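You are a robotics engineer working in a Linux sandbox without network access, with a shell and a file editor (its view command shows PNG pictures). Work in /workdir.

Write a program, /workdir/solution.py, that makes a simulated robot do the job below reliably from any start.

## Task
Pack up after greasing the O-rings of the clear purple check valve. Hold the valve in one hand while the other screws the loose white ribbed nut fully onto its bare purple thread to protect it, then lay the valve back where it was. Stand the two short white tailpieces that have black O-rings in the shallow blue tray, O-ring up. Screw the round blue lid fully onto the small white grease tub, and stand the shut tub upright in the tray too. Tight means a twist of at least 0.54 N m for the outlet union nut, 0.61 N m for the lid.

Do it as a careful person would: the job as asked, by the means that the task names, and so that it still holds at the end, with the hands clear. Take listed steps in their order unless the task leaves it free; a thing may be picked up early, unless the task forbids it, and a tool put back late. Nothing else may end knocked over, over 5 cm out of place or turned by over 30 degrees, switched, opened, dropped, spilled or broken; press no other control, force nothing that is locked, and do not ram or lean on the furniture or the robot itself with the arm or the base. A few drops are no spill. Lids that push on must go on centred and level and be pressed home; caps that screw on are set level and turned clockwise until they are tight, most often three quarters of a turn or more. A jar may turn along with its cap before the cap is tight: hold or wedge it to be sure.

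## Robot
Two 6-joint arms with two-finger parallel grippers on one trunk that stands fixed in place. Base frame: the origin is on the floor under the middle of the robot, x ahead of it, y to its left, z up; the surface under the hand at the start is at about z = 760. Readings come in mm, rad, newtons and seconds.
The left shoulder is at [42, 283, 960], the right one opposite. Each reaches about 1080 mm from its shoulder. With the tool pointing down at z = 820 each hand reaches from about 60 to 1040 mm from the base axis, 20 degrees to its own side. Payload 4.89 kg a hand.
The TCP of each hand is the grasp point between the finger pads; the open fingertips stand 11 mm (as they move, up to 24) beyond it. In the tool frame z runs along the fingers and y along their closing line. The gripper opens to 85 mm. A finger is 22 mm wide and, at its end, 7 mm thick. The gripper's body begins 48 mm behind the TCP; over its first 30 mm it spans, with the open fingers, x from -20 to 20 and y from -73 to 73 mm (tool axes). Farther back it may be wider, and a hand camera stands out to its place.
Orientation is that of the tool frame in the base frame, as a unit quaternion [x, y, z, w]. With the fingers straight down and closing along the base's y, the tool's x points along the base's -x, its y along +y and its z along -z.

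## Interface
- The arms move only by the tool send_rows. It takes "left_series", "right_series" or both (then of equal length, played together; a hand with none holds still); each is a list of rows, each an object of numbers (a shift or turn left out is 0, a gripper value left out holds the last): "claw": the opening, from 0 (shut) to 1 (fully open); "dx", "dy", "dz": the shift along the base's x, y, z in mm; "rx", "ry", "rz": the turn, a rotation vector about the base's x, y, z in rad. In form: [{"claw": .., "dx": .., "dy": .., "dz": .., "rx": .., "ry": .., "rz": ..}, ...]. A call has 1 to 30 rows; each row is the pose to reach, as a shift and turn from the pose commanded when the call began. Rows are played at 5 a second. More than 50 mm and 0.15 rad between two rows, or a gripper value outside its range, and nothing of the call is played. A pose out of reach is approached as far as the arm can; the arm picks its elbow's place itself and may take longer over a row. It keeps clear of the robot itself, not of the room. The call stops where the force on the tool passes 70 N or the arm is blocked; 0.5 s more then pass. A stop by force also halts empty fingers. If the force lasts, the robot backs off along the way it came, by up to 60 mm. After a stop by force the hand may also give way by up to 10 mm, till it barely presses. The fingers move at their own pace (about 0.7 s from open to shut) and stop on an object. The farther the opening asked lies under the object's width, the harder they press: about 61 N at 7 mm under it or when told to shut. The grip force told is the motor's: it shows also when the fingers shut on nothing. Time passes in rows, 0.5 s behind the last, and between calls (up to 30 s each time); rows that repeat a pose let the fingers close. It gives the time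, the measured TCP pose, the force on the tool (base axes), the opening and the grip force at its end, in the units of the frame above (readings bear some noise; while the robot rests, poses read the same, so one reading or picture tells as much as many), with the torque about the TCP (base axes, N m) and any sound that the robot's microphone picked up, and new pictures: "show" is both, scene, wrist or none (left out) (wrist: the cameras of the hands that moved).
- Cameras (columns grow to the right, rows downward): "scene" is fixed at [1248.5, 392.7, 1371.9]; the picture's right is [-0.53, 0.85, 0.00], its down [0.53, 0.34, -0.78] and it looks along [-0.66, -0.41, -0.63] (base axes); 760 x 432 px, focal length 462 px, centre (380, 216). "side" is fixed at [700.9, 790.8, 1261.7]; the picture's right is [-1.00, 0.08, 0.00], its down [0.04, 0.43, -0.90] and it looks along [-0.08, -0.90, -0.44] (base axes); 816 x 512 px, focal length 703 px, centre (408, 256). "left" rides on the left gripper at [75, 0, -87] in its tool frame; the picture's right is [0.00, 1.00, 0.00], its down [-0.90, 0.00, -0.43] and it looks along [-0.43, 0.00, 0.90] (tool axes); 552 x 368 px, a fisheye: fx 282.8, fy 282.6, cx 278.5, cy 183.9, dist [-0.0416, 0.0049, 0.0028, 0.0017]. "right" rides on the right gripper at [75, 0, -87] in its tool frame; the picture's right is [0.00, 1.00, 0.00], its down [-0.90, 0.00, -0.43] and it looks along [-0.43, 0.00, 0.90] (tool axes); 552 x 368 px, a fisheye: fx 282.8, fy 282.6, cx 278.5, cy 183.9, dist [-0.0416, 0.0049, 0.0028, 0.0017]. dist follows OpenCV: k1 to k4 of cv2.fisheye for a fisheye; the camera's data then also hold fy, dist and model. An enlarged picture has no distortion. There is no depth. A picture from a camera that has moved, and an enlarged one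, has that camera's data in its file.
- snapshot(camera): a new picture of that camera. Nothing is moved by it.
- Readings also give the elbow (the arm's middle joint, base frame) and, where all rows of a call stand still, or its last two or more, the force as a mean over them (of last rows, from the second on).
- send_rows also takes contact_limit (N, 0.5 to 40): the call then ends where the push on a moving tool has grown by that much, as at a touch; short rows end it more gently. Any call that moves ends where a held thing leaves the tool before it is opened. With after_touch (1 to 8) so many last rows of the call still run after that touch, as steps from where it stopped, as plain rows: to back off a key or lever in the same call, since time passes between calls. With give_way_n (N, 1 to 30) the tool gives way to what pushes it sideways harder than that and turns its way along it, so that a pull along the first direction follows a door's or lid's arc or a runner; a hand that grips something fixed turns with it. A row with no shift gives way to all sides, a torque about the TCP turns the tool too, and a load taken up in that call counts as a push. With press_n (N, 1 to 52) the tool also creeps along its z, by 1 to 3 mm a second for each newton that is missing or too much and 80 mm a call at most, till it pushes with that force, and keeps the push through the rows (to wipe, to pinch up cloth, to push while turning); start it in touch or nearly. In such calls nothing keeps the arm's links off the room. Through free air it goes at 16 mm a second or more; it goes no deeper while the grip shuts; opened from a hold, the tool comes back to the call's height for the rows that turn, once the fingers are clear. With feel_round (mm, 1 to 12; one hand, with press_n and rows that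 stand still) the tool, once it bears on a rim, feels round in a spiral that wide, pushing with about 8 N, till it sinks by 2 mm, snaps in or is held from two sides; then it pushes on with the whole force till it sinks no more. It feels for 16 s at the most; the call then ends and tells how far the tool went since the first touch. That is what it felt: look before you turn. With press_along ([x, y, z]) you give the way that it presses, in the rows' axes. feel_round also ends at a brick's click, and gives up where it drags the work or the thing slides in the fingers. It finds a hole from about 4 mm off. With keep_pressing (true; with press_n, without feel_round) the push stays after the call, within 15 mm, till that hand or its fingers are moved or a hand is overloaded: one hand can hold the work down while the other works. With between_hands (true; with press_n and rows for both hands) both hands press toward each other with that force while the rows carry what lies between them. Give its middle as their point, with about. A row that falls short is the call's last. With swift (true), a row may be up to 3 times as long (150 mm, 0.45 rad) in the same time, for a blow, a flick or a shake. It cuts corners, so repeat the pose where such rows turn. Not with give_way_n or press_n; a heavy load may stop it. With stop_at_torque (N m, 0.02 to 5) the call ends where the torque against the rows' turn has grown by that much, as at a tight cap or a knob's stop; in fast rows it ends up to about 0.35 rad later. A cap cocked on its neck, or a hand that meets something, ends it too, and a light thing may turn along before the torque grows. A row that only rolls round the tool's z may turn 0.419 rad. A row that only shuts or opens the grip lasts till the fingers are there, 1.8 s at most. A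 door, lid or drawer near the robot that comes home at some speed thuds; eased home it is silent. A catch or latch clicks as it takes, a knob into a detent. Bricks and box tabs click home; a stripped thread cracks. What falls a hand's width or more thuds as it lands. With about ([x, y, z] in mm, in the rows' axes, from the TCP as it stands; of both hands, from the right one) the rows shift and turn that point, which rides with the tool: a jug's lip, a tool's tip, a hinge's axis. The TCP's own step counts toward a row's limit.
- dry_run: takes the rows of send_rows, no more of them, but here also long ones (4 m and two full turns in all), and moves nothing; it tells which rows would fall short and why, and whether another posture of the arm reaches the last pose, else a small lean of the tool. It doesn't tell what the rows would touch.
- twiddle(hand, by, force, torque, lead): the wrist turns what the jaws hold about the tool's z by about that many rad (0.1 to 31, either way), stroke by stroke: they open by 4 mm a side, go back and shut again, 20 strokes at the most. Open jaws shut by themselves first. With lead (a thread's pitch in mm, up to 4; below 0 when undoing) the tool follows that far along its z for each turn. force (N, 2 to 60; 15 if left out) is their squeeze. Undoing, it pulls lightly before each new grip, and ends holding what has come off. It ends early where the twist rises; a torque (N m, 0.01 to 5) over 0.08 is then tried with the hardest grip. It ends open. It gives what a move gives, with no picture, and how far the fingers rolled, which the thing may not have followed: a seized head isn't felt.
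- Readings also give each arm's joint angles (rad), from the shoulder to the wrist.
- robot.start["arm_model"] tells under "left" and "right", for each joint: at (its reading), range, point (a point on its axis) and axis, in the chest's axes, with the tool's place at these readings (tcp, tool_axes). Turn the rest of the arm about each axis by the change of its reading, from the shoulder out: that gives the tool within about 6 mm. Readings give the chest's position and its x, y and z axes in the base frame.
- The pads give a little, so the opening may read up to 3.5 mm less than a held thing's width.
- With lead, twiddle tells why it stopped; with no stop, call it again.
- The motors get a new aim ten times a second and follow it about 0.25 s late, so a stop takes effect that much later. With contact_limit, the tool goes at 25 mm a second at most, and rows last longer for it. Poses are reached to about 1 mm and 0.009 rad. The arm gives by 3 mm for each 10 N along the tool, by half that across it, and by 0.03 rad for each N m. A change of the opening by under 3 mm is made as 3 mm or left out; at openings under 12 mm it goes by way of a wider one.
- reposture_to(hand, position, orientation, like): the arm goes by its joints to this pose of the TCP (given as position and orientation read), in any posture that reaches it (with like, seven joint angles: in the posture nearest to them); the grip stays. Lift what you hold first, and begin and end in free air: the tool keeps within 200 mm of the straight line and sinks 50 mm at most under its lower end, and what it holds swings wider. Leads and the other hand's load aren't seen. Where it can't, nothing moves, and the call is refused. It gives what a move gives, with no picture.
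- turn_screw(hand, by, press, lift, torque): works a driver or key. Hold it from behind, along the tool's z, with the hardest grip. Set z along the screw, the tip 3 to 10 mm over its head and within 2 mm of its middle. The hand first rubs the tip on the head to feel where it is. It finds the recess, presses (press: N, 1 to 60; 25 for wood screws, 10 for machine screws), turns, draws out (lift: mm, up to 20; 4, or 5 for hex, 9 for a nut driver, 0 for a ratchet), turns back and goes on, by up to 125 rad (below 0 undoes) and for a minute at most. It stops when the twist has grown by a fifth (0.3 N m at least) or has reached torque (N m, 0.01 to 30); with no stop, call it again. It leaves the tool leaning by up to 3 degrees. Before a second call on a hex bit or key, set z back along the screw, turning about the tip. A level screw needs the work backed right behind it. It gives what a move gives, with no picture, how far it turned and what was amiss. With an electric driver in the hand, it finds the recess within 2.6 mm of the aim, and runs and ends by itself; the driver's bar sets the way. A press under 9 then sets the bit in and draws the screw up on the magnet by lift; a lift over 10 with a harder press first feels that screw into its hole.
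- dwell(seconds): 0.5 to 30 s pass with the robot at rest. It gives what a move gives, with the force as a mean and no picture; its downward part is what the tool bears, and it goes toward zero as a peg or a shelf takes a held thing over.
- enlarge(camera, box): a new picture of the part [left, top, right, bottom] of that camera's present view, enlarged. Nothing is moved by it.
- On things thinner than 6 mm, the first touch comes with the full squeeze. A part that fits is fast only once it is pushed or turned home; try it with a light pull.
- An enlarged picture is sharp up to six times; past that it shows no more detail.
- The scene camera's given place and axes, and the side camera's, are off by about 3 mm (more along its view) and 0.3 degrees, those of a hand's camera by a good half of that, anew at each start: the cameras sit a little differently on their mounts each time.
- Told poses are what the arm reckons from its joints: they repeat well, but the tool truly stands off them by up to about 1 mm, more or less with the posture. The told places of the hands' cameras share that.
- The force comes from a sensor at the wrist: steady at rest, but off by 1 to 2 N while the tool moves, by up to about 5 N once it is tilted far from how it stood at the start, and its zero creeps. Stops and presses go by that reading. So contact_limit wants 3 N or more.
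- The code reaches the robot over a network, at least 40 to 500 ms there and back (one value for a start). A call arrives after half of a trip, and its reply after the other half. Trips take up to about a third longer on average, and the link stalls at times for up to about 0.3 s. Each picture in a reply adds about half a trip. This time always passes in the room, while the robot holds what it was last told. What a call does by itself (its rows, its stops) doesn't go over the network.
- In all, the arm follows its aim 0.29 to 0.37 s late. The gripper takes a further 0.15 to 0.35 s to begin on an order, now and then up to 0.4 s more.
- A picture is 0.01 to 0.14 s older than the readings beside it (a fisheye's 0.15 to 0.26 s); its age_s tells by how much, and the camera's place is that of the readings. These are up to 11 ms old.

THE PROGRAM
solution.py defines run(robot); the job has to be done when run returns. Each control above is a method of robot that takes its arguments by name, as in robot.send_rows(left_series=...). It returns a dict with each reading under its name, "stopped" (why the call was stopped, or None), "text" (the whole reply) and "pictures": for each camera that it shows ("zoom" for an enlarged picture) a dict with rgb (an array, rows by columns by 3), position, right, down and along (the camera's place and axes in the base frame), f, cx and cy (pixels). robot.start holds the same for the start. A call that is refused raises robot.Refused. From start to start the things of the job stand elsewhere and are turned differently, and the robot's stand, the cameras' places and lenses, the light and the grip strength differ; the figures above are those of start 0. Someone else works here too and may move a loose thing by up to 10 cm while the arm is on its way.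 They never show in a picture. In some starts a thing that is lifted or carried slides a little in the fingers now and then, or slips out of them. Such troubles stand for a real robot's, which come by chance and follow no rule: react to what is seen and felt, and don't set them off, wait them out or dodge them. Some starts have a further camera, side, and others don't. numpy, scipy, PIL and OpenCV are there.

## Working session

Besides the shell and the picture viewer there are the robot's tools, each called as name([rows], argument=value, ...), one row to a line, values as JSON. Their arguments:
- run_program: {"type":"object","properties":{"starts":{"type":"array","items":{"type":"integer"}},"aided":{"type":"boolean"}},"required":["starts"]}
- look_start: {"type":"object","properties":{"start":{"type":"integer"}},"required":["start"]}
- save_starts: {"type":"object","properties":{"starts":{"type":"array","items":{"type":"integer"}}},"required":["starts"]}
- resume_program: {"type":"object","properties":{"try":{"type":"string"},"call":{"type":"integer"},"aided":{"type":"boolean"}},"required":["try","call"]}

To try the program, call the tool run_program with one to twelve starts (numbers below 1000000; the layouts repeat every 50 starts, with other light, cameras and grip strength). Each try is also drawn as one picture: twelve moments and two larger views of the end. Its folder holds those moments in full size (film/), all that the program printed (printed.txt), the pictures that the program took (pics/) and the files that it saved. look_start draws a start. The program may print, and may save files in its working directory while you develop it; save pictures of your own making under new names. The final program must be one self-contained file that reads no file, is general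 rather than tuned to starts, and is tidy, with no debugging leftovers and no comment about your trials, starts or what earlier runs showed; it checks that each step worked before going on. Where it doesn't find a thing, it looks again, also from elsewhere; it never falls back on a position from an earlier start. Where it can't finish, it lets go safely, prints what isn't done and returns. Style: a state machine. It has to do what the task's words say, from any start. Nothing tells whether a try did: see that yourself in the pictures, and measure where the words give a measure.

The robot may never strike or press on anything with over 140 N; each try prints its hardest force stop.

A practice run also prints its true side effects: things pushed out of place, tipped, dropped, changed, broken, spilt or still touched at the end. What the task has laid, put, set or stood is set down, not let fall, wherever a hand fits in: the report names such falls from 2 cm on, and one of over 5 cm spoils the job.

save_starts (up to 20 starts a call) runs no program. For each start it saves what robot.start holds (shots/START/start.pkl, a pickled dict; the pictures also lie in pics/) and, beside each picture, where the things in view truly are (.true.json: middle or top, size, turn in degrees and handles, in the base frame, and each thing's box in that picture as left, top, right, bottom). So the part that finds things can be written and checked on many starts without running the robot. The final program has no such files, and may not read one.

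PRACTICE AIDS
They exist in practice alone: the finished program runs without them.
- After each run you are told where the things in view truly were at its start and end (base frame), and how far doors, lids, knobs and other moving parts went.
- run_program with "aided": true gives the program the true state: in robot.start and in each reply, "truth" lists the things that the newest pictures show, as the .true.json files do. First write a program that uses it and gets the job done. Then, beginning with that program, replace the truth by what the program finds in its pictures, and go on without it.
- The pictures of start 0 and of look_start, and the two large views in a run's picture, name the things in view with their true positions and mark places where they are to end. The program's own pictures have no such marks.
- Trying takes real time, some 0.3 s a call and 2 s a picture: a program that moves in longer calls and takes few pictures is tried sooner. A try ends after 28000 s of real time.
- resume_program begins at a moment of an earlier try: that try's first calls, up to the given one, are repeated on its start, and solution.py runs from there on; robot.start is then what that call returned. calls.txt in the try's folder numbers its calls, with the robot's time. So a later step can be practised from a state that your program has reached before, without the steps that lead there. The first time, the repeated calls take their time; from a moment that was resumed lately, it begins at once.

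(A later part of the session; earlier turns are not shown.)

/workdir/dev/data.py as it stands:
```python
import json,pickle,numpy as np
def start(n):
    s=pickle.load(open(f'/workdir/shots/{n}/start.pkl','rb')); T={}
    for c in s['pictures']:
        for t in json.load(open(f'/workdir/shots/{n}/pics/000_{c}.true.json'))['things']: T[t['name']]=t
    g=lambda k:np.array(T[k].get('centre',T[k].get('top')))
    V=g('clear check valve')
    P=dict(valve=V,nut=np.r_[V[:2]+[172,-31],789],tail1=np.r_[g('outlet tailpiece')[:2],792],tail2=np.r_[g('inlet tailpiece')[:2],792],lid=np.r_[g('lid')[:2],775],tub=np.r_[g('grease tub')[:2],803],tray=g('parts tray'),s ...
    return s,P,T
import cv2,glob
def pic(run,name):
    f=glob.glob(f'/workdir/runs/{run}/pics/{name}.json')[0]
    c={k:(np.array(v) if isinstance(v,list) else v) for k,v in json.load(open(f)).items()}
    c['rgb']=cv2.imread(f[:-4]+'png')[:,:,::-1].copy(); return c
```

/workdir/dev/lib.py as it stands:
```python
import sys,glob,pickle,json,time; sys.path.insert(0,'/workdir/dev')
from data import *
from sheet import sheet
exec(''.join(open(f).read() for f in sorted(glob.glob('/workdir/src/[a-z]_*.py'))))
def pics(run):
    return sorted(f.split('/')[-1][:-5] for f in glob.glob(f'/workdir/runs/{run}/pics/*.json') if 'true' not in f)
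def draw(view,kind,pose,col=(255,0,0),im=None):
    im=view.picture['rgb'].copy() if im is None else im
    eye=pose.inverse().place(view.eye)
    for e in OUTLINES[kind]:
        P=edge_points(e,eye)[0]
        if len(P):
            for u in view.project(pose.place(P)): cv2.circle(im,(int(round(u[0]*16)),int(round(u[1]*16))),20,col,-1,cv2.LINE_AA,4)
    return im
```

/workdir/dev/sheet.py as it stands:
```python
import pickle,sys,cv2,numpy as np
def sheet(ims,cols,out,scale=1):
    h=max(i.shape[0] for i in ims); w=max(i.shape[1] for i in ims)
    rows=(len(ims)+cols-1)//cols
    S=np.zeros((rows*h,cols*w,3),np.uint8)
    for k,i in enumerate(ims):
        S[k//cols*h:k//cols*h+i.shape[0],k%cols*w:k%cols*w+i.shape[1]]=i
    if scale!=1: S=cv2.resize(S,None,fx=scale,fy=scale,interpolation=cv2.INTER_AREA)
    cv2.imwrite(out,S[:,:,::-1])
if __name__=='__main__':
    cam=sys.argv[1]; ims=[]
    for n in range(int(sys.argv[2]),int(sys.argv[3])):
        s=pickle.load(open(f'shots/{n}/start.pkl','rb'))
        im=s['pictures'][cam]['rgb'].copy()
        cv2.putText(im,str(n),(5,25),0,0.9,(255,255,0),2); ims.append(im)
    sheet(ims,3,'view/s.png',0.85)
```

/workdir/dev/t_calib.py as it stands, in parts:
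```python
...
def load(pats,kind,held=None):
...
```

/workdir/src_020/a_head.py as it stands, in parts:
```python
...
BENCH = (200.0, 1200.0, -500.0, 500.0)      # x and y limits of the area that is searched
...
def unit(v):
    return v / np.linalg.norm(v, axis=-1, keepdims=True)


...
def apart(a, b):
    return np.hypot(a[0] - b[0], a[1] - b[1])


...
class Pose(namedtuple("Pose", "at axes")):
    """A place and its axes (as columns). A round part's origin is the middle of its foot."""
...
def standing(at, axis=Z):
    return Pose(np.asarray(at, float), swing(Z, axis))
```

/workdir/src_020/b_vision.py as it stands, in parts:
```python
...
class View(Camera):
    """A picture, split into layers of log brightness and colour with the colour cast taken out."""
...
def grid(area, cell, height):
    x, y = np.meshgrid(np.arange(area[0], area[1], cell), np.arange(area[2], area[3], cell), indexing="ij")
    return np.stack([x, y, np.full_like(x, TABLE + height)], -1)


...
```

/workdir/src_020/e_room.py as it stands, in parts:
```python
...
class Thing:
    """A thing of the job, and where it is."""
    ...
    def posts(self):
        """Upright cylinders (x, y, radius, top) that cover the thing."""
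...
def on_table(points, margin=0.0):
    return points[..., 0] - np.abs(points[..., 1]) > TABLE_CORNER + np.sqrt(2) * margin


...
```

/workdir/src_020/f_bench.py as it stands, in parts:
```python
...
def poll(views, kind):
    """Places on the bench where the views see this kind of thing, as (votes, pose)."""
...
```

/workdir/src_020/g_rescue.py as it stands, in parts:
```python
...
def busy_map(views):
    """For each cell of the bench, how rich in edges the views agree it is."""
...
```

```bash
cd /workdir; cat src/b_vision.py src/c_fit.py
```

```text
# ---------------------------------------------------------------- pictures

class Camera:
    """A pinhole or fisheye camera; its pose has the picture's right, down and along as axes."""

    def __init__(self, lens, pose=None):
        self.picture = lens
        self.pose = pose or Pose(np.asarray(lens["position"], float),
                                 np.array([lens["right"], lens["down"], lens["along"]], float).T)
        self.eye = self.pose.at
        self.height, self.width = lens["rgb"].shape[:2]

    def project(self, points):
        c = self.picture
        x, y, z = np.moveaxis((np.asarray(points) - self.eye) @ self.pose.axes, -1, 0)
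        if c.get("dist") is None:
            scale = 1.0 / np.maximum(z, 1e-3)
        else:
            r = np.hypot(x, y) + 1e-9
            t = np.minimum(np.arctan2(r, z), 1.5)
            scale = t * np.polyval(np.r_[np.asarray(c["dist"])[::-1], 1.0], t * t) / r
        return np.stack([c["cx"] + c["f"] * x * scale, c["cy"] + c.get("fy", c["f"]) * y * scale], -1)

    def pixels_per_mm(self, points):
        return self.picture["f"] / np.linalg.norm(np.asarray(points) - self.eye, axis=-1)

    def box(self, point, radius):
        """The part of the picture that shows a ball round the point, or None if it is out of sight."""
        size = np.array([self.width, self.height])
        middle, half = self.project(point), max(40.0, radius * self.pixels_per_mm(point))
        low, high = np.maximum(middle - half, 0), np.minimum(middle + half, size)
        return [int(v) for v in (*low, *high)] if np.all(high - low > 30) else None


class View(Camera):
    """A picture, split into layers of log brightness and colour with the colour cast taken out."""

    def __init__(self, picture, error=0.0):
        pose = Camera(picture).pose
        super().__init__(picture, pose.shifted(-error))
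        rgb = np.log(cv2.GaussianBlur(picture["rgb"].astype(np.float32), (0, 0), 0.8) + 10.0)
        light = rgb.mean(axis=2)
        r, g, b = np.moveaxis(rgb - np.median(rgb[light >= np.percentile(light, 65)], axis=0), 2, 0)
        self.layers = {"light": (r + g + b) / 3, "blue": b - r, "yellow": np.minimum(r, g) - b,
                       "purple": np.minimum(r - g + 0.08, (b - g) / 2),
                       "colour": np.maximum(np.maximum(r, g), b) - np.minimum(np.minimum(r, g), b)}

    def sample(self, layer, pixels):
        """The layer at a two-dimensional array of pixels; NaN outside of the picture."""
        pixels = np.clip(pixels, -10, 5000).astype(np.float32)
        return cv2.remap(self.layers[layer], pixels, None, cv2.INTER_LINEAR,
                         borderMode=cv2.BORDER_CONSTANT, borderValue=np.nan)


def grid(area, cell, height):
    x, y = np.meshgrid(np.arange(area[0], area[1], cell), np.arange(area[2], area[3], cell), indexing="ij")
    return np.stack([x, y, np.full_like(x, TABLE + height)], -1)


def around(point, reach):
    return point[0] - reach, point[0] + reach, point[1] - reach, point[1] + reach


# How a standing part's top face looks: its height, and tests of the form (layer, radius a,
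# radius b, none, full), met as layer(b) - layer(a) rises from none to full all round.
PATTERNS = {
    "nut": (29.0, [("light", 18, 25.5, 0.0, 0.25), ("light", 8, 25.5, 0.0, 0.25),
                   ("yellow", 10, 26, -0.07, -0.03), ("blue", 10, 26, -0.2, -0.1)]),
    "tailpiece": (32.0, [("light", 10, 17, 0.0, 0.35), ("light", 21, 17, -0.1, 0.1),
                         ("light", 3, 23.5, 0.0, 0.2), ("blue", 10, 24, -0.2, -0.1)]),
    "open tub": (43.0, [("yellow", 30, 8, 0.0, 0.08), ("yellow", 30, 16, 0.0, 0.05),
                        ("light", 19, 23, -0.04, 0.1), ("colour", 8, 30, -0.7, -0.45)]),
    "lid": (15.0, [("blue", 40, 22, 0.1, 0.5), ("blue", 40, 8, 0.1, 0.5), ("blue", 31, 24, -0.1, 0.3)]),
    "tub": (46.5, [("blue", 40, 22, 0.1, 0.5), ("blue", 40, 8, 0.1, 0.5), ("blue", 31, 24, -0.1, 0.3)]),
}


def spot_round(view, kind, area, cell=2.0, count=4):
    """Places in the area where a part of this kind seems to stand, as (score, pose)."""
    height, tests = PATTERNS[kind]
    margin = int(np.ceil(41 / cell))
    points = grid(np.add(area, margin * cell * np.array([-1, 1, -1, 1])), cell, height)
    pixels = view.project(points)
    inner = points[margin:-margin, margin:-margin]
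    score = np.ones(inner.shape[:2], np.float32)
    for layer, a, b, none, full in tests:
        plane = cv2.GaussianBlur(view.sample(layer, pixels), (3, 3), 0.8 / cell)
        met = np.zeros_like(score)
        for turn in np.arange(16) * np.pi / 8:
            rings = []
            for radius in (a, b):
                i, j = margin + radius / cell * heading(turn)[:2]
                rings.append(cv2.warpAffine(plane, np.array([[1, 0, -j], [0, 1, -i]]), score.shape[::-1]))
            met += np.nan_to_num(np.clip((rings[1] - rings[0] - none) / (full - none), -1, 1)) / 16
        score *= np.maximum(met, 0)
    found = []
    smooth = cv2.GaussianBlur(score, (0, 0), 1.2 / cell)
    for _ in range(count):
        best = np.unravel_index(np.argmax(smooth), score.shape)
        if score[best] < 0.15:
            break
        found.append((float(score[best]), standing(level(inner[best]))))
        smooth[np.linalg.norm(inner - inner[best], axis=2) < 35] = score[best] = 0
    return found


def blobs(view, layer, threshold, area, height, gap):
    """The patches of a colour on a level plane, as the (x, y) of their cells of 2 by 2 mm."""
    points = grid(area, 2.0, height)
    mask = (np.nan_to_num(view.sample(layer, view.project(points))) > threshold).astype(np.uint8)
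    mask = cv2.morphologyEx(mask, cv2.MORPH_OPEN, np.ones((2, 2), np.uint8))
    mask = cv2.morphologyEx(mask, cv2.MORPH_CLOSE, cv2.getStructuringElement(cv2.MORPH_ELLIPSE, (gap, gap)))
    count, labels, stats, _ = cv2.connectedComponentsWithStats(mask)
    return [points[labels == i][:, :2].astype(np.float32) for i in range(1, count) if stats[i, cv2.CC_STAT_AREA] > 300]


def rectangle(cells):
    """Middle, length, width and heading of the smallest rectangle round the cells."""
    middle, (length, width), degrees = cv2.minAreaRect(cells)
    if length < width:
        return middle, width, length, np.radians(degrees + 90)
    return middle, length, width, np.radians(degrees)


def spot_tray(view, area):
    found = []
    for cells in blobs(view, "blue", 0.4, area, 12.0, 3):
        middle, length, width, yaw = rectangle(cells)
        filled = min(1, 4 * len(cells) / (length * width))
        score = filled * np.exp(-((length - 175) / 35) ** 2 - ((width - 125) / 35) ** 2)
        found.append((score, Pose(level(middle), rot(Z * yaw))))
    return found


def spot_valve(view, area):
    """Lying valves; which end is which is left to the outline."""
    found = []
    for cells in blobs(view, "purple", 0.06, area, 30.5, 15):
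        middle, length, width, _ = rectangle(cells)
        yaw = bearing(np.linalg.eigh(np.cov(cells.T))[1][:, 1])
        score = np.exp(-((length - 120) / 50) ** 2 - ((width - 62) / 35) ** 2)
        found.append((score, standing(level(middle, 30.5), heading(yaw))))
    return found


def spot(view, kind, area):
    if kind == "tray":
        found = spot_tray(view, area)
    elif kind in VALVES:
        found = spot_valve(view, area)
    else:
        found = spot_round(view, kind, area)
    return sorted((f for f in found if f[0] > 0.15), key=lambda f: -f[0])


# ---------------------------------------------------------------- outlines

# An edge of a round part. "face" is a circle on an end face, "rim" the part of an end's border
# that stands out against the background, "flank" the two sides of a cylinder, "arc" the near side
# of a circle round it. `more` is the way the end or arc faces (+1 or -1), or where the flank ends.
# `sign` tells whether the layer rises (+1) or falls (-1) outward across the edge, or may do either (0).
Edge = namedtuple("Edge", "shape height more radius layer sign")

VALVE_BODY = [Edge("flank", -32.0, 32.0, 29.4, "light", 1), Edge("flank", 37.0, 42.0, 21.0, "light", 1),
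              Edge("flank", -42.0, -37.0, 21.0, "light", 1), Edge("arc", -47.3, -1, 29.6, "light", 1),
              Edge("flank", -72.0, -51.0, 30.3, "light", 0)]
TAILPIECE_TOP = [Edge("face", 32.0, 1, 14.3, "light", 1), Edge("face", 32.0, 1, 19.15, "light", -1),
                 Edge("face", 32.0, 1, 22.15, "light", 1)]
LID_TOP = [Edge("rim", 14.5, 1, 27.0, "blue", -1), Edge("flank", 2.0, 13.0, 27.0, "blue", -1)]
SHUT_TUB = [Edge("rim", 46.0, 1, 27.0, "blue", -1), Edge("flank", 33.0, 44.0, 27.0, "blue", -1),
            Edge("rim", 27.5, -1, 27.5, "blue", -1), Edge("rim", 3.0, -1, 32.3, "light", 0)]
OUTLINES = {
    "nut": [Edge("face", 28.5, 1, 22.0, "light", 1)],
    "held nut": [Edge("face", 28.5, 1, 22.05, "light", 0), Edge("rim", 0.0, -1, 30.3, "light", 0),
                 Edge("rim", 28.15, 1, 29.3, "light", -1)],
    "tailpiece": TAILPIECE_TOP,
    "open tub": [Edge("face", 43.0, 1, 21.8, "light", 1), Edge("rim", 43.0, 1, 24.3, "light", -1)],
    "lid": LID_TOP + [Edge("rim", 0.0, -1, 27.0, "blue", -1)],
    "lid top": LID_TOP,
    "tub": SHUT_TUB,
    "tub foot": SHUT_TUB[3:],
    "valve": VALVE_BODY + [Edge("flank", 46.0, 60.0, 26.1, "light", 1), Edge("rim", 62.0, 1, 25.3, "light", 1)],
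    "capped valve": VALVE_BODY + [Edge("arc", 47.3, 1, 29.6, "light", 1), Edge("flank", 51.0, 72.0, 30.3, "light", 0)],
    "valve end": [Edge("rim", 60.5, 1, 26.35, "blue", -1), Edge("face", 63.0, 1, 16.05, "light", -1),
                  Edge("face", 35.9, 1, 15.7, "light", 1), Edge("face", -15.0, 1, 18.1, "light", -1)],
    "whole nut": [Edge("face", 28.5, 1, 22.05, "light", 1), Edge("face", 0.0, -1, 27.15, "light", 1),
                  Edge("rim", 28.15, 1, 29.3, "light", 0), Edge("rim", 0.0, -1, 29.6, "light", 0),
                  Edge("flank", 3.0, 26.0, 30.2, "light", 0)],
    "whole tailpiece": [*TAILPIECE_TOP, Edge("face", 0.0, -1, 16.7, "light", 1), Edge("rim", 32.0, 1, 24.7, "light", 0),
                        Edge("rim", 0.0, -1, 21.0, "light", 0), Edge("flank", 2.0, 18.0, 21.0, "light", 0)],
    "whole lid": LID_TOP + [Edge("rim", 0.0, -1, 27.0, "blue", -1), Edge("face", 0.0, -1, 25.0, "light", 1)],
    "whole tub": SHUT_TUB[:2] + [Edge("rim", 3.0, -1, 32.0, "light", 0)],
    "tray": [Edge("tray", 20.0, 1, (85.0, 60.0), "blue", -1), Edge("tray", 0.0, -1, (85.0, 60.0), "blue", -1)],
}

Fit = namedtuple("Fit", "pose support hits")


def edge_points(edge, eye):
    """Points, tangents and outward normals of what shows of an edge, in the part's axes."""
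    if edge.shape == "flank":
        half = np.arccos(min(1.0, edge.radius / np.hypot(eye[0], eye[1])))
        heights = np.arange(edge.height, edge.more + 0.1, 2.5)
        normals = np.repeat([heading(bearing(eye) + half), heading(bearing(eye) - half)], len(heights), axis=0)
        return normals * edge.radius + np.tile(heights, 2)[:, None] * Z, np.tile(Z, (len(normals), 1)), normals
    if edge.shape == "tray":
        normals = np.repeat([X, Y, -X, -Y], 15, axis=0)
        points = (normals + np.cross(Z, normals) * np.tile(np.linspace(-0.8, 0.8, 15), 4)[:, None]) * [*edge.radius, 0]
    else:
        normals = np.array([heading(a) for a in np.arange(60) * np.pi / 30])
        points = normals * edge.radius
    points = points + edge.height * Z
    if edge.shape == "arc":
        near = normals[:, :2] @ unit(eye[:2]) > 0.6
        return points[near], np.cross(Z, normals)[near], np.tile(edge.more * Z, (near.sum(), 1))
    face_shows = (eye[2] - edge.height) * edge.more > 0
    wall_shows = np.sum(normals * (eye - points), axis=1) > 0
    shows = np.full(len(points), face_shows) if edge.shape == "face" else wall_shows != face_shows
    return points[shows], np.cross(Z, normals)[shows], normals[shows]


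def find_edges(view, outline, pose, reach):
    """Outline points, their normals in the picture, and how far (mm) along these the edge lies."""
    eye = pose.inverse().place(view.eye)
    step = min(0.25, reach / 8)
    steps = np.arange(-reach - 3 * step, reach + 3.01 * step, step)
    rows = [(np.zeros((0, 3)), np.zeros((0, 2)), np.zeros(0))]
    for edge in OUTLINES[outline]:
        points, tangents, normals = edge_points(edge, eye)
        if not len(points):
            continue
        world = pose.place(points)
        pixels = view.project(world)
        along, outward = (view.project(pose.place(points + 0.05 * way)) - pixels for way in (tangents, normals))
        across = unit(along @ [[0.0, 1.0], [-1.0, 0.0]] + 1e-12)
        across *= np.sign(np.sum(across * outward, axis=1))[:, None]
        scale = view.pixels_per_mm(world)
        profile = view.sample(edge.layer, pixels[:, None] + steps[:, None] * (across * scale[:, None])[:, None])
        slope = cv2.GaussianBlur(np.gradient(profile, step, axis=1), (0, 1), 0.2 / step)
        inside = ~np.isnan(slope[:, len(steps) // 2])
        slope = np.nan_to_num(np.abs(slope) if edge.sign == 0 else slope * edge.sign)
        middle = slope[:, 1:-1]
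        peaks = np.where((middle >= slope[:, :-2]) & (middle > slope[:, 2:]), np.maximum(middle, 0), 0)
        best = np.argmax(np.sqrt(peaks) * np.exp(-0.5 * (steps[1:-1] / reach) ** 2), axis=1)
        before, top, after = (slope[np.arange(len(best)), best + k] for k in range(3))
        offset = steps[best + 1] + step * np.clip(0.5 * (after - before) / (2 * top - before - after + 1e-9), -1, 1)
        offset[peaks[np.arange(len(best)), best] < 0.035] = np.nan
        rows.append((world[inside], across[inside] / scale[inside, None], offset[inside]))
    return [np.concatenate(column) for column in zip(*rows)]


def edge_slopes(view, outline, pose, reach, frame):
    """How far the edges lie from the outline, and how that changes as the part moves along and about the frame."""
    world, across, offset = find_edges(view, outline, pose, reach)
    moves = np.array([*(np.broadcast_to(axis, world.shape) for axis in frame.T),
                      *(np.cross(axis, world - pose.at) for axis in frame.T)])
    slopes = np.sum((view.project(world + 1e-3 * moves) - view.project(world)) * across, axis=2).T / 1e-3
    return np.c_[offset, slopes][~np.isnan(offset)]


def fit(views, outline, guess, play, frame=np.eye(3), reach=5.0, close=0.6):
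    """Move the part from the guess till its outline lies on the edges in the views.

    play: how far it is likely to be off, along and about the axes of frame. The support is
    the share of the outline that has an edge closer than `close`; hits is how many points that is.
    """
    play = np.asarray(play, float)
    pose, change = guess, np.zeros(6)
    for width in np.geomspace(reach, 1.5 * close, 6):
        rows = np.vstack([edge_slopes(view, outline, pose, width, frame) for view in views])
        if len(rows) < 15:
            return Fit(guess, 0.0, 0)
        offset, slopes, step = rows[:, 0], rows[:, 1:] * play, np.zeros(6)
        for _ in range(6):
            weight = 20.0 / len(rows) / (0.15 * width) ** 2 / (1 + ((offset - slopes @ step) / (0.4 * width)) ** 2) ** 2
            step = np.linalg.solve(slopes.T @ (slopes * weight[:, None]) + np.eye(6),
                                   slopes.T @ (weight * offset) - change / np.maximum(play, 1e-9))
        change = change + step * play
        pose = Pose(guess.at + frame @ change[:3], rot(frame @ change[3:]) @ guess.axes)
    offset = np.concatenate([find_edges(view, outline, pose, 2.5 * close)[2] for view in views])
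    hits = int(np.sum(np.abs(np.nan_to_num(offset, nan=9.0)) < close))
    return Fit(pose, hits / max(len(offset), 30), hits)


def best_fit(fits, enough=1.0):
    """The fit with the most support, or the first one that has enough."""
    best = None
    for found in fits:
        if best is None or found.support > best.support:
            best = found
        if best.support > enough:
            break
    return best


def purple_share(view, valve, start, end):
    """How much of the valve's near side is purple between two places along its axis."""
    eye = valve.inverse().place(view.eye)
    points = [[27.0 * heading(bearing(eye) + a) + s * Z for a in np.linspace(-0.8, 0.8, 9)]
              for s in np.arange(start, end + 1, 2)]
    return float(np.mean(np.nan_to_num(view.sample("purple", view.project(valve.place(points)))) > 0.06))


def fit_valve(view, kind, guess):
    """Fit the lying valve; the support is cut where its ends have the wrong colours."""
    found = fit([view], kind, guess, [8, 8, 4, 0, 0, 0.15], close=1.0)
    wrong = purple_share(view, found.pose, -66, -60)
    if kind == "capped valve":
        wrong += purple_share(view, found.pose, 60, 66)
    else:
        wrong += 1 - purple_share(view, found.pose, 32, 58)
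    return found._replace(support=found.support * np.clip(1.5 - 3.5 * wrong, 0, 1))


def measure(view, kind, guess):
    """Fit a thing that rests on the table, or in the tray, near the guess."""
    if kind == "tray":
        return fit([view], kind, guess, [10, 10, 1, 0, 0, 0.1], reach=14.0, close=1.2)
    if kind in VALVES:
        ways = (guess.z, -guess.z) if kind == "valve" else (guess.z,)
        return best_fit(fit_valve(view, kind, standing(guess.at - back * way + side * np.cross(Z, way), way))
                        for way in ways for back in range(-28, 33, 6) for side in (0, -6, 6))
    shifts = [np.zeros(3)] + [reach * heading(a) for reach in (4.0, 9.0) for a in np.arange(0, 6.2, 4.2 / reach)]
    return best_fit((fit([view], kind, guess.shifted(shift), [6, 6, 2, 0, 0, 0], reach=4.0) for shift in shifts), 0.9)


def measure_held(view, outline, guess, tool_axes):
    """Fit a thing between the fingers, which may have slid and tipped along their pads."""
    draws = np.random.default_rng(0).normal(size=(300, 4)) * [5.0, 2.0, 6.0, 0.07]
    best, best_merit = Fit(guess, 0.0, 0), 0.0
    for k, draw in enumerate(draws):
        *slide, tip = draw * min(k / 20, 1.15)
        start = guess.turned(rot(tool_axes[:, 1] * tip), guess.at).shifted(tool_axes @ slide)
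        found = fit([view], outline, start, [3, 2, 3, 0.008, 0.06, 0.008], tool_axes, 3.0)
        merit = found.support - 0.3 * angle(found.pose.z, guess.z) - 0.01 * np.linalg.norm(found.pose.at - guess.at)
        if merit > best_merit:
            best, best_merit = found, merit
        if best_merit > (0.87 if k < 60 else 0.72):
            break
    return best
```

```bash
cd /workdir; cat > dev/t_sus.py <<'EOF'
# t_sus.py : rank of the true place among the suspects, over all logged losses
from lib import *
import re,os,types
def tours(run):
    names=[n for n in pics(run) if not n.endswith('zoom') and not n.startswith('000')]
    out=[];i=0
    while i<len(names):
        cams=[n.split('_')[1] for n in names[i:i+6]]
        if cams==['scene','side','left','left','right','right']: out.append(names[i:i+6]); i+=6
        elif cams[:5]==['scene','left','left','right','right']: out.append(names[i:i+5]); i+=5
        else: i+=1
    return out
def cases():
    for log in sorted(glob.glob('/workdir/runs/01[3-9]*/log.txt')+glob.glob('/workdir/runs/02*/log.txt')):
        run=log.split('/')[-2]; L=open(log).read().split('\n')
        blocks=[];cur=None
        for l in L:
            if l.startswith(' - survey'): cur=dict(any=[],sv=[]); blocks.append(cur)
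            elif cur is not None and l.strip().startswith('ANY') and not cur['sv']: cur['any'].append(l)
            elif cur is not None and l.strip().startswith('SURVEY') and not cur.get('shut'): cur['sv'].append(l)
            elif cur is not None and l.strip().startswith('clutter'): cur['shut']=True
        T=tours(run)
        if len(T)!=len(blocks): continue
        for k,b in enumerate(blocks):
            if k and b['any']: yield run,k,T[0],T[k],blocks[0],b
def parse(l):
    m=re.match(r'\s*SURVEY (valve|nut|first tailpiece|second tailpiece|lid|tub|tray) (capped valve|valve|nut|tailpiece|lid|open tub|tub|tray) (.*)',l)
    v=re.findall(r'\[([^\]]*)\]',m.group(3).split('TRUE')[0])
    v=[np.array(eval(x)) for x in v]
    return m.group(1),m.group(2),(standing(v[0],unit(v[1])) if v else None)
if __name__=='__main__':
    D=[]
    for run,k,t0,tk,b0,b in cases():
        m=re.match(r'\s*ANY (.*?) place (\[.*?\]).*TRUE (\[.*?\])',b['any'][0])
        if not m: continue
        kind=m.group(1); truth=np.array(eval(m.group(3)))
        V0=[View(pic(run,n)) for n in t0]; V=[View(pic(run,n)) for n in tk]
        points,busy0=busy_map(V0); _,busy=busy_map(V)
        D.append(dict(run=run,k=k,kind=kind,truth=truth,busy0=busy0,busy=busy,first=[parse(l) for l in b0['sv']],now=[parse(l) for l in b['sv']],
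                      votes=[(v,p.at) for v,p in poll(V,kind)],tries=[np.array(eval(re.search(r'place (\[.*?\])',l).group(1))) for l in b['any']]))
        print(run,k,kind,truth,[int(apart(t,truth)) for t in D[-1]['tries']],flush=True)
    pickle.dump([{**d,'first':[(a,b,c and tuple(c)) for a,b,c in d['first']],'now':[(a,b,c and tuple(c)) for a,b,c in d['now']]} for d in D],open('/workdir/dev/sus.pkl','wb'))
EOF
cd dev; time python t_sus.py
```

```text
013_start102 1 tailpiece [ 588. -230.  776.] [170]
013_start102 2 tailpiece [ 588. -230.  776.] [170, 276]
013_start102 3 tailpiece [ 588. -230.  776.] [170, 277, 321, 244, 242]
013_start102 4 tailpiece [ 588. -230.  776.] [170, 277, 321, 244, 266]
013_start153 1 nut [ 473. -191.  774.] [3]
013_start204 1 nut [ 584. -133.  958.] [16, 759]
013_start204 2 nut [ 584. -133.  958.] [16, 397, 425, 505]
013_start204 3 nut [ 584. -133.  958.] [16, 336, 339, 350, 236]
013_start204 4 nut [ 584. -133.  958.] [16, 328, 331, 343, 457]
013_start255 1 lid [400.   6. 767.] [2]
013_start306 1 lid [ 572. -143.  865.] [65]
013_start306 2 lid [ 557. -124.  767.] [5]
013_start357 1 tub [ 507. -115.  781.] [1, 40, 527]
013_start357 2 tub [ 507. -115.  781.] [1, 40, 499]
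013_start357 3 tub [ 507. -115.  781.] [1, 40, 390]
013_start357 4 tub [ 507. -115.  781.] [1, 40, 382, 525, 628]
013_start357 5 tub [ 507. -115.  781.] [1, 40, 530]
013_start357 6 tub [ 507. -115.  781.] [1, 40]
013_start51 1 tailpiece [ 544. -139.  783.] [56, 25]
013_start51 2 tailpiece [ 544. -139.  783.] [56, 23]
013_start51 3 tailpiece [ 544. -139.  783.] [56, 25, 378, 336]
014_start126 1 tailpiece [ 621. -209.  783.] [1]
014_start428 1 tub [368.  23. 781.] [1]
014_start479 1 tailpiece [979. 102. 780.] [24]
014_start734 1 nut [ 523.  -33. 1101.] [2, 322]
014_start734 2 nut [ 523.  -33. 1101.] [2, 318, 516]
014_start734 3 nut [ 523.  -33. 1101.] [2, 322, 516]
014_start734 4 nut [ 523.  -33. 1101.] [2, 318, 513]
014_start734 5 nut [ 523.  -33. 1101.] [2, 292, 322]
014_start734 6 nut [ 523.  -33. 1101.] [2, 292, 318, 516]
014_start734 7 nut [ 523.  -33. 1101.] [2, 287, 510, 392]
014_start734 8 nut [ 523.  -33. 1101.] [2, 155, 404, 514]
014_start734 9 nut [ 523.  -33. 1101.] [2, 237, 476]
014_start734 10 nut [ 523.  -33. 1101.] [2, 287, 319, 516]
014_start734 11 nut [ 523.  -33. 1101.] [2, 284, 510, 520]
014_start734 12 nut [ 523.  -33. 1101.] [2, 159, 515, 404]
014_start734 13 nut [ 523.  -33. 1101.] [2, 240, 289, 476]
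014_start75 1 tailpiece [478. -77. 776.] [3]
015_start371 1 tub [ 659. -280.  790.] [20, 0]
015_start428 1 tub [454. -57. 790.] [25, 48]
015_start428 2 tub [454. -57. 790.] [26, 48, 373, 619]
015_start428 3 tub [454. -57. 790.] [21, 48, 694, 637]
015_start428 4 tub [454. -57. 790.] [26, 48, 178, 680]
017_start428 1 tub [379.  18. 781.] [2]
018_start3017 1 tub [619.  57. 781.] [3]
019_start3025 1 tub [494. -80. 790.] [26]
019_start3025 2 tub [ 395. -107.  781.] [1]
019_start3028 1 lid [558.  72. 767.] [4]
019_start3031 1 lid [598. 143. 767.] [2]
019_start3031 2 tub [475. 114. 781.] [2]
020_start1755 2 nut [ 698. -194.  774.] [2]
020_start872 1 lid [539.  -7. 767.] [5]
020_start872 2 lid [456. -78. 787.] [75, 465, 498]
020_start872 3 lid [456. -78. 787.] [75, 476, 476, 521]
020_start872 4 lid [456. -78. 787.] [75, 475, 688, 677]
020_start872 5 lid [456. -78. 787.] [480, 75, 474, 192]
real	1m43.283s
user	2m4.494s
sys	0m13.199s
```

```bash
cd /workdir; cat > dev/t_sus2.py <<'EOF'
from lib import *
D=pickle.load(open('/workdir/dev/sus.pkl','rb'))
points=grid(BENCH,4.0,20.0)
def things(lst):
    out={}
    for name,kind,p in lst:
        t=Thing(name,kind); t.pose=Pose(*p) if p else None; out[name]=t
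    return out
def new(d,margin,sig,keep=True):
    F,N=things(d['first']),things(d['now'])
    for t in N.values():
        if t.pose and t.kind==d['kind'] and apart(t.middle,d['truth'])<25: t.pose=None
    bg=cv2.dilate(d['busy0'],np.ones((3,3),np.uint8))
    news=None
    for n,t in F.items():
        if t.pose and n not in('valve','tray') and not (keep and n in N and N[n].pose and apart(N[n].middle,t.middle)<10):
            bg[np.linalg.norm(points-t.middle,axis=2)<50]=0
    news=(d['busy']-bg)*on_table(points)
    if margin is not None:
        for n,t in N.items():
            if t.pose and n!='tray':
                for post in t.posts(): news[np.linalg.norm(points[...,:2]-post[:2],axis=2)<post[2]+margin]=0
    news=cv2.GaussianBlur(news,(0,0),sig)
    peaks=(news==cv2.dilate(news,np.ones((11,11),np.uint8)))&(news>0.004)
    P=sorted([(news[i,j],points[i,j]) for i,j in zip(*np.nonzero(peaks))],key=lambda p:-p[0])
    P=[p for p in P if not any(apart(p[1],post)<post[2]+5 for n,t in N.items() if t.pose and n!='tray' for post in t.posts())]
    return P,news
seen=set()
for d in D:
    if d['truth'][2]>800: continue
    out=[]
    for margin,sig,keep in ((None,4.0,False),(0,4.0,True),(6,4.0,True),(6,3.0,True)):
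        P,news=new(d,margin,sig,keep)
        r=[(k,int(apart(p[1],d['truth'])),round(float(p[0])*1000)) for k,p in enumerate(P) if apart(p[1],d['truth'])<35]
        other=max([round(float(p[0])*1000) for p in P if apart(p[1],d['truth'])>=35],default=0)
        out.append((r[:1],other))
    print(d['run'],d['k'],d['kind'],*out)
EOF
cd dev; python t_sus2.py
```

```text
013_start102 1 tailpiece ([(0, 6, 33)], 0) ([(0, 6, 33)], 0) ([(0, 6, 33)], 0) ([(0, 6, 39)], 6)
013_start102 2 tailpiece ([(3, 2, 29)], 36) ([(3, 2, 29)], 36) ([(3, 2, 29)], 36) ([(3, 6, 33)], 39)
013_start102 3 tailpiece ([(0, 2, 32)], 23) ([(0, 2, 32)], 23) ([(0, 2, 32)], 23) ([(0, 2, 37)], 30)
013_start102 4 tailpiece ([(0, 2, 35)], 22) ([(0, 2, 35)], 22) ([(0, 2, 35)], 22) ([(0, 6, 41)], 30)
013_start153 1 nut ([(0, 11, 33)], 8) ([(0, 11, 33)], 8) ([(0, 11, 33)], 8) ([(0, 11, 36)], 15)
013_start255 1 lid ([], 6) ([(0, 10, 37)], 6) ([(0, 10, 37)], 6) ([(0, 13, 42)], 8)
013_start306 2 lid ([(0, 4, 40)], 0) ([(0, 4, 40)], 0) ([(0, 4, 40)], 0) ([(0, 4, 45)], 5)
013_start357 1 tub ([(0, 7, 39)], 8) ([(0, 7, 39)], 8) ([(0, 7, 39)], 8) ([(0, 11, 43)], 9)
013_start357 2 tub ([(0, 7, 41)], 35) ([(0, 7, 41)], 35) ([(0, 7, 41)], 35) ([(0, 7, 46)], 40)
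013_start357 3 tub ([(3, 9, 36)], 42) ([(3, 9, 36)], 42) ([(3, 9, 36)], 42) ([(3, 13, 40)], 46)
013_start357 4 tub ([(0, 7, 39)], 0) ([(0, 7, 39)], 0) ([(0, 7, 39)], 0) ([(0, 11, 43)], 5)
013_start357 5 tub ([(0, 7, 41)], 33) ([(0, 7, 41)], 33) ([(0, 7, 41)], 33) ([(0, 9, 46)], 38)
013_start357 6 tub ([(3, 7, 36)], 42) ([(3, 7, 36)], 42) ([(3, 7, 36)], 42) ([(3, 13, 40)], 47)
013_start51 1 tailpiece ([(0, 10, 36)], 0) ([(0, 10, 36)], 0) ([(0, 10, 36)], 0) ([(0, 10, 42)], 5)
013_start51 2 tailpiece ([(1, 12, 33)], 45) ([(1, 12, 33)], 45) ([(1, 12, 33)], 45) ([(1, 16, 37)], 51)
013_start51 3 tailpiece ([(4, 10, 31)], 42) ([(4, 10, 31)], 42) ([(4, 10, 31)], 42) ([(4, 16, 35)], 45)
014_start126 1 tailpiece ([(0, 1, 28)], 21) ([(0, 1, 28)], 21) ([(0, 1, 28)], 21) ([(0, 1, 31)], 28)
014_start428 1 tub ([(0, 19, 29)], 0) ([(0, 19, 29)], 0) ([(0, 19, 29)], 0) ([(0, 24, 33)], 5)
014_start479 1 tailpiece ([(0, 23, 19)], 0) ([(0, 23, 19)], 0) ([(0, 23, 19)], 0) ([(0, 26, 24)], 0)
014_start75 1 tailpiece ([(0, 3, 33)], 5) ([(0, 3, 33)], 5) ([(0, 3, 33)], 5) ([(0, 7, 37)], 7)
015_start371 1 tub ([(0, 20, 34)], 0) ([(0, 20, 34)], 0) ([(0, 20, 34)], 0) ([(0, 24, 39)], 4)
015_start428 1 tub ([(0, 25, 40)], 0) ([(0, 25, 40)], 0) ([(0, 25, 40)], 0) ([(0, 26, 45)], 7)
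015_start428 2 tub ([(1, 26, 38)], 38) ([(1, 26, 38)], 38) ([(1, 26, 38)], 38) ([(0, 30, 44)], 43)
015_start428 3 tub ([(0, 21, 40)], 25) ([(0, 21, 40)], 25) ([(0, 21, 40)], 25) ([(0, 25, 46)], 33)
015_start428 4 tub ([(0, 23, 40)], 27) ([(0, 23, 40)], 27) ([(0, 23, 40)], 27) ([(0, 26, 46)], 33)
017_start428 1 tub ([(0, 15, 29)], 0) ([(0, 15, 29)], 0) ([(0, 15, 29)], 0) ([(0, 19, 32)], 5)
018_start3017 1 tub ([(0, 14, 38)], 5) ([(0, 14, 38)], 21) ([(0, 14, 38)], 13) ([(0, 17, 43)], 18)
019_start3025 1 tub ([(0, 26, 33)], 15) ([(0, 26, 33)], 24) ([(0, 26, 33)], 17) ([(0, 30, 37)], 22)
019_start3025 2 tub ([(0, 11, 39)], 16) ([(0, 11, 39)], 24) ([(0, 11, 39)], 17) ([(0, 15, 45)], 23)
019_start3028 1 lid ([(0, 4, 23)], 7) ([(0, 4, 23)], 18) ([(0, 4, 23)], 11) ([(0, 12, 25)], 15)
019_start3031 1 lid ([(0, 2, 23)], 17) ([(0, 2, 23)], 17) ([(0, 2, 23)], 17) ([(0, 15, 24)], 24)
019_start3031 2 tub ([(0, 12, 36)], 16) ([(0, 12, 36)], 17) ([(0, 12, 36)], 16) ([(0, 14, 40)], 24)
020_start1755 2 nut ([(0, 2, 46)], 0) ([(0, 2, 46)], 0) ([(0, 2, 46)], 0) ([(0, 6, 51)], 5)
020_start872 1 lid ([(0, 11, 23)], 5) ([(0, 11, 23)], 21) ([(0, 11, 23)], 10) ([(0, 19, 26)], 15)
020_start872 2 lid ([], 6) ([(0, 10, 27)], 21) ([(0, 14, 26)], 10) ([(0, 14, 32)], 15)
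020_start872 3 lid ([], 38) ([(2, 10, 29)], 38) ([(2, 14, 28)], 38) ([(2, 14, 34)], 42)
020_start872 4 lid ([], 28) ([(1, 10, 26)], 28) ([(3, 14, 24)], 28) ([(1, 14, 30)], 34)
020_start872 5 lid ([], 24) ([(0, 14, 28)], 24) ([(0, 14, 27)], 24) ([(0, 14, 33)], 31)
```

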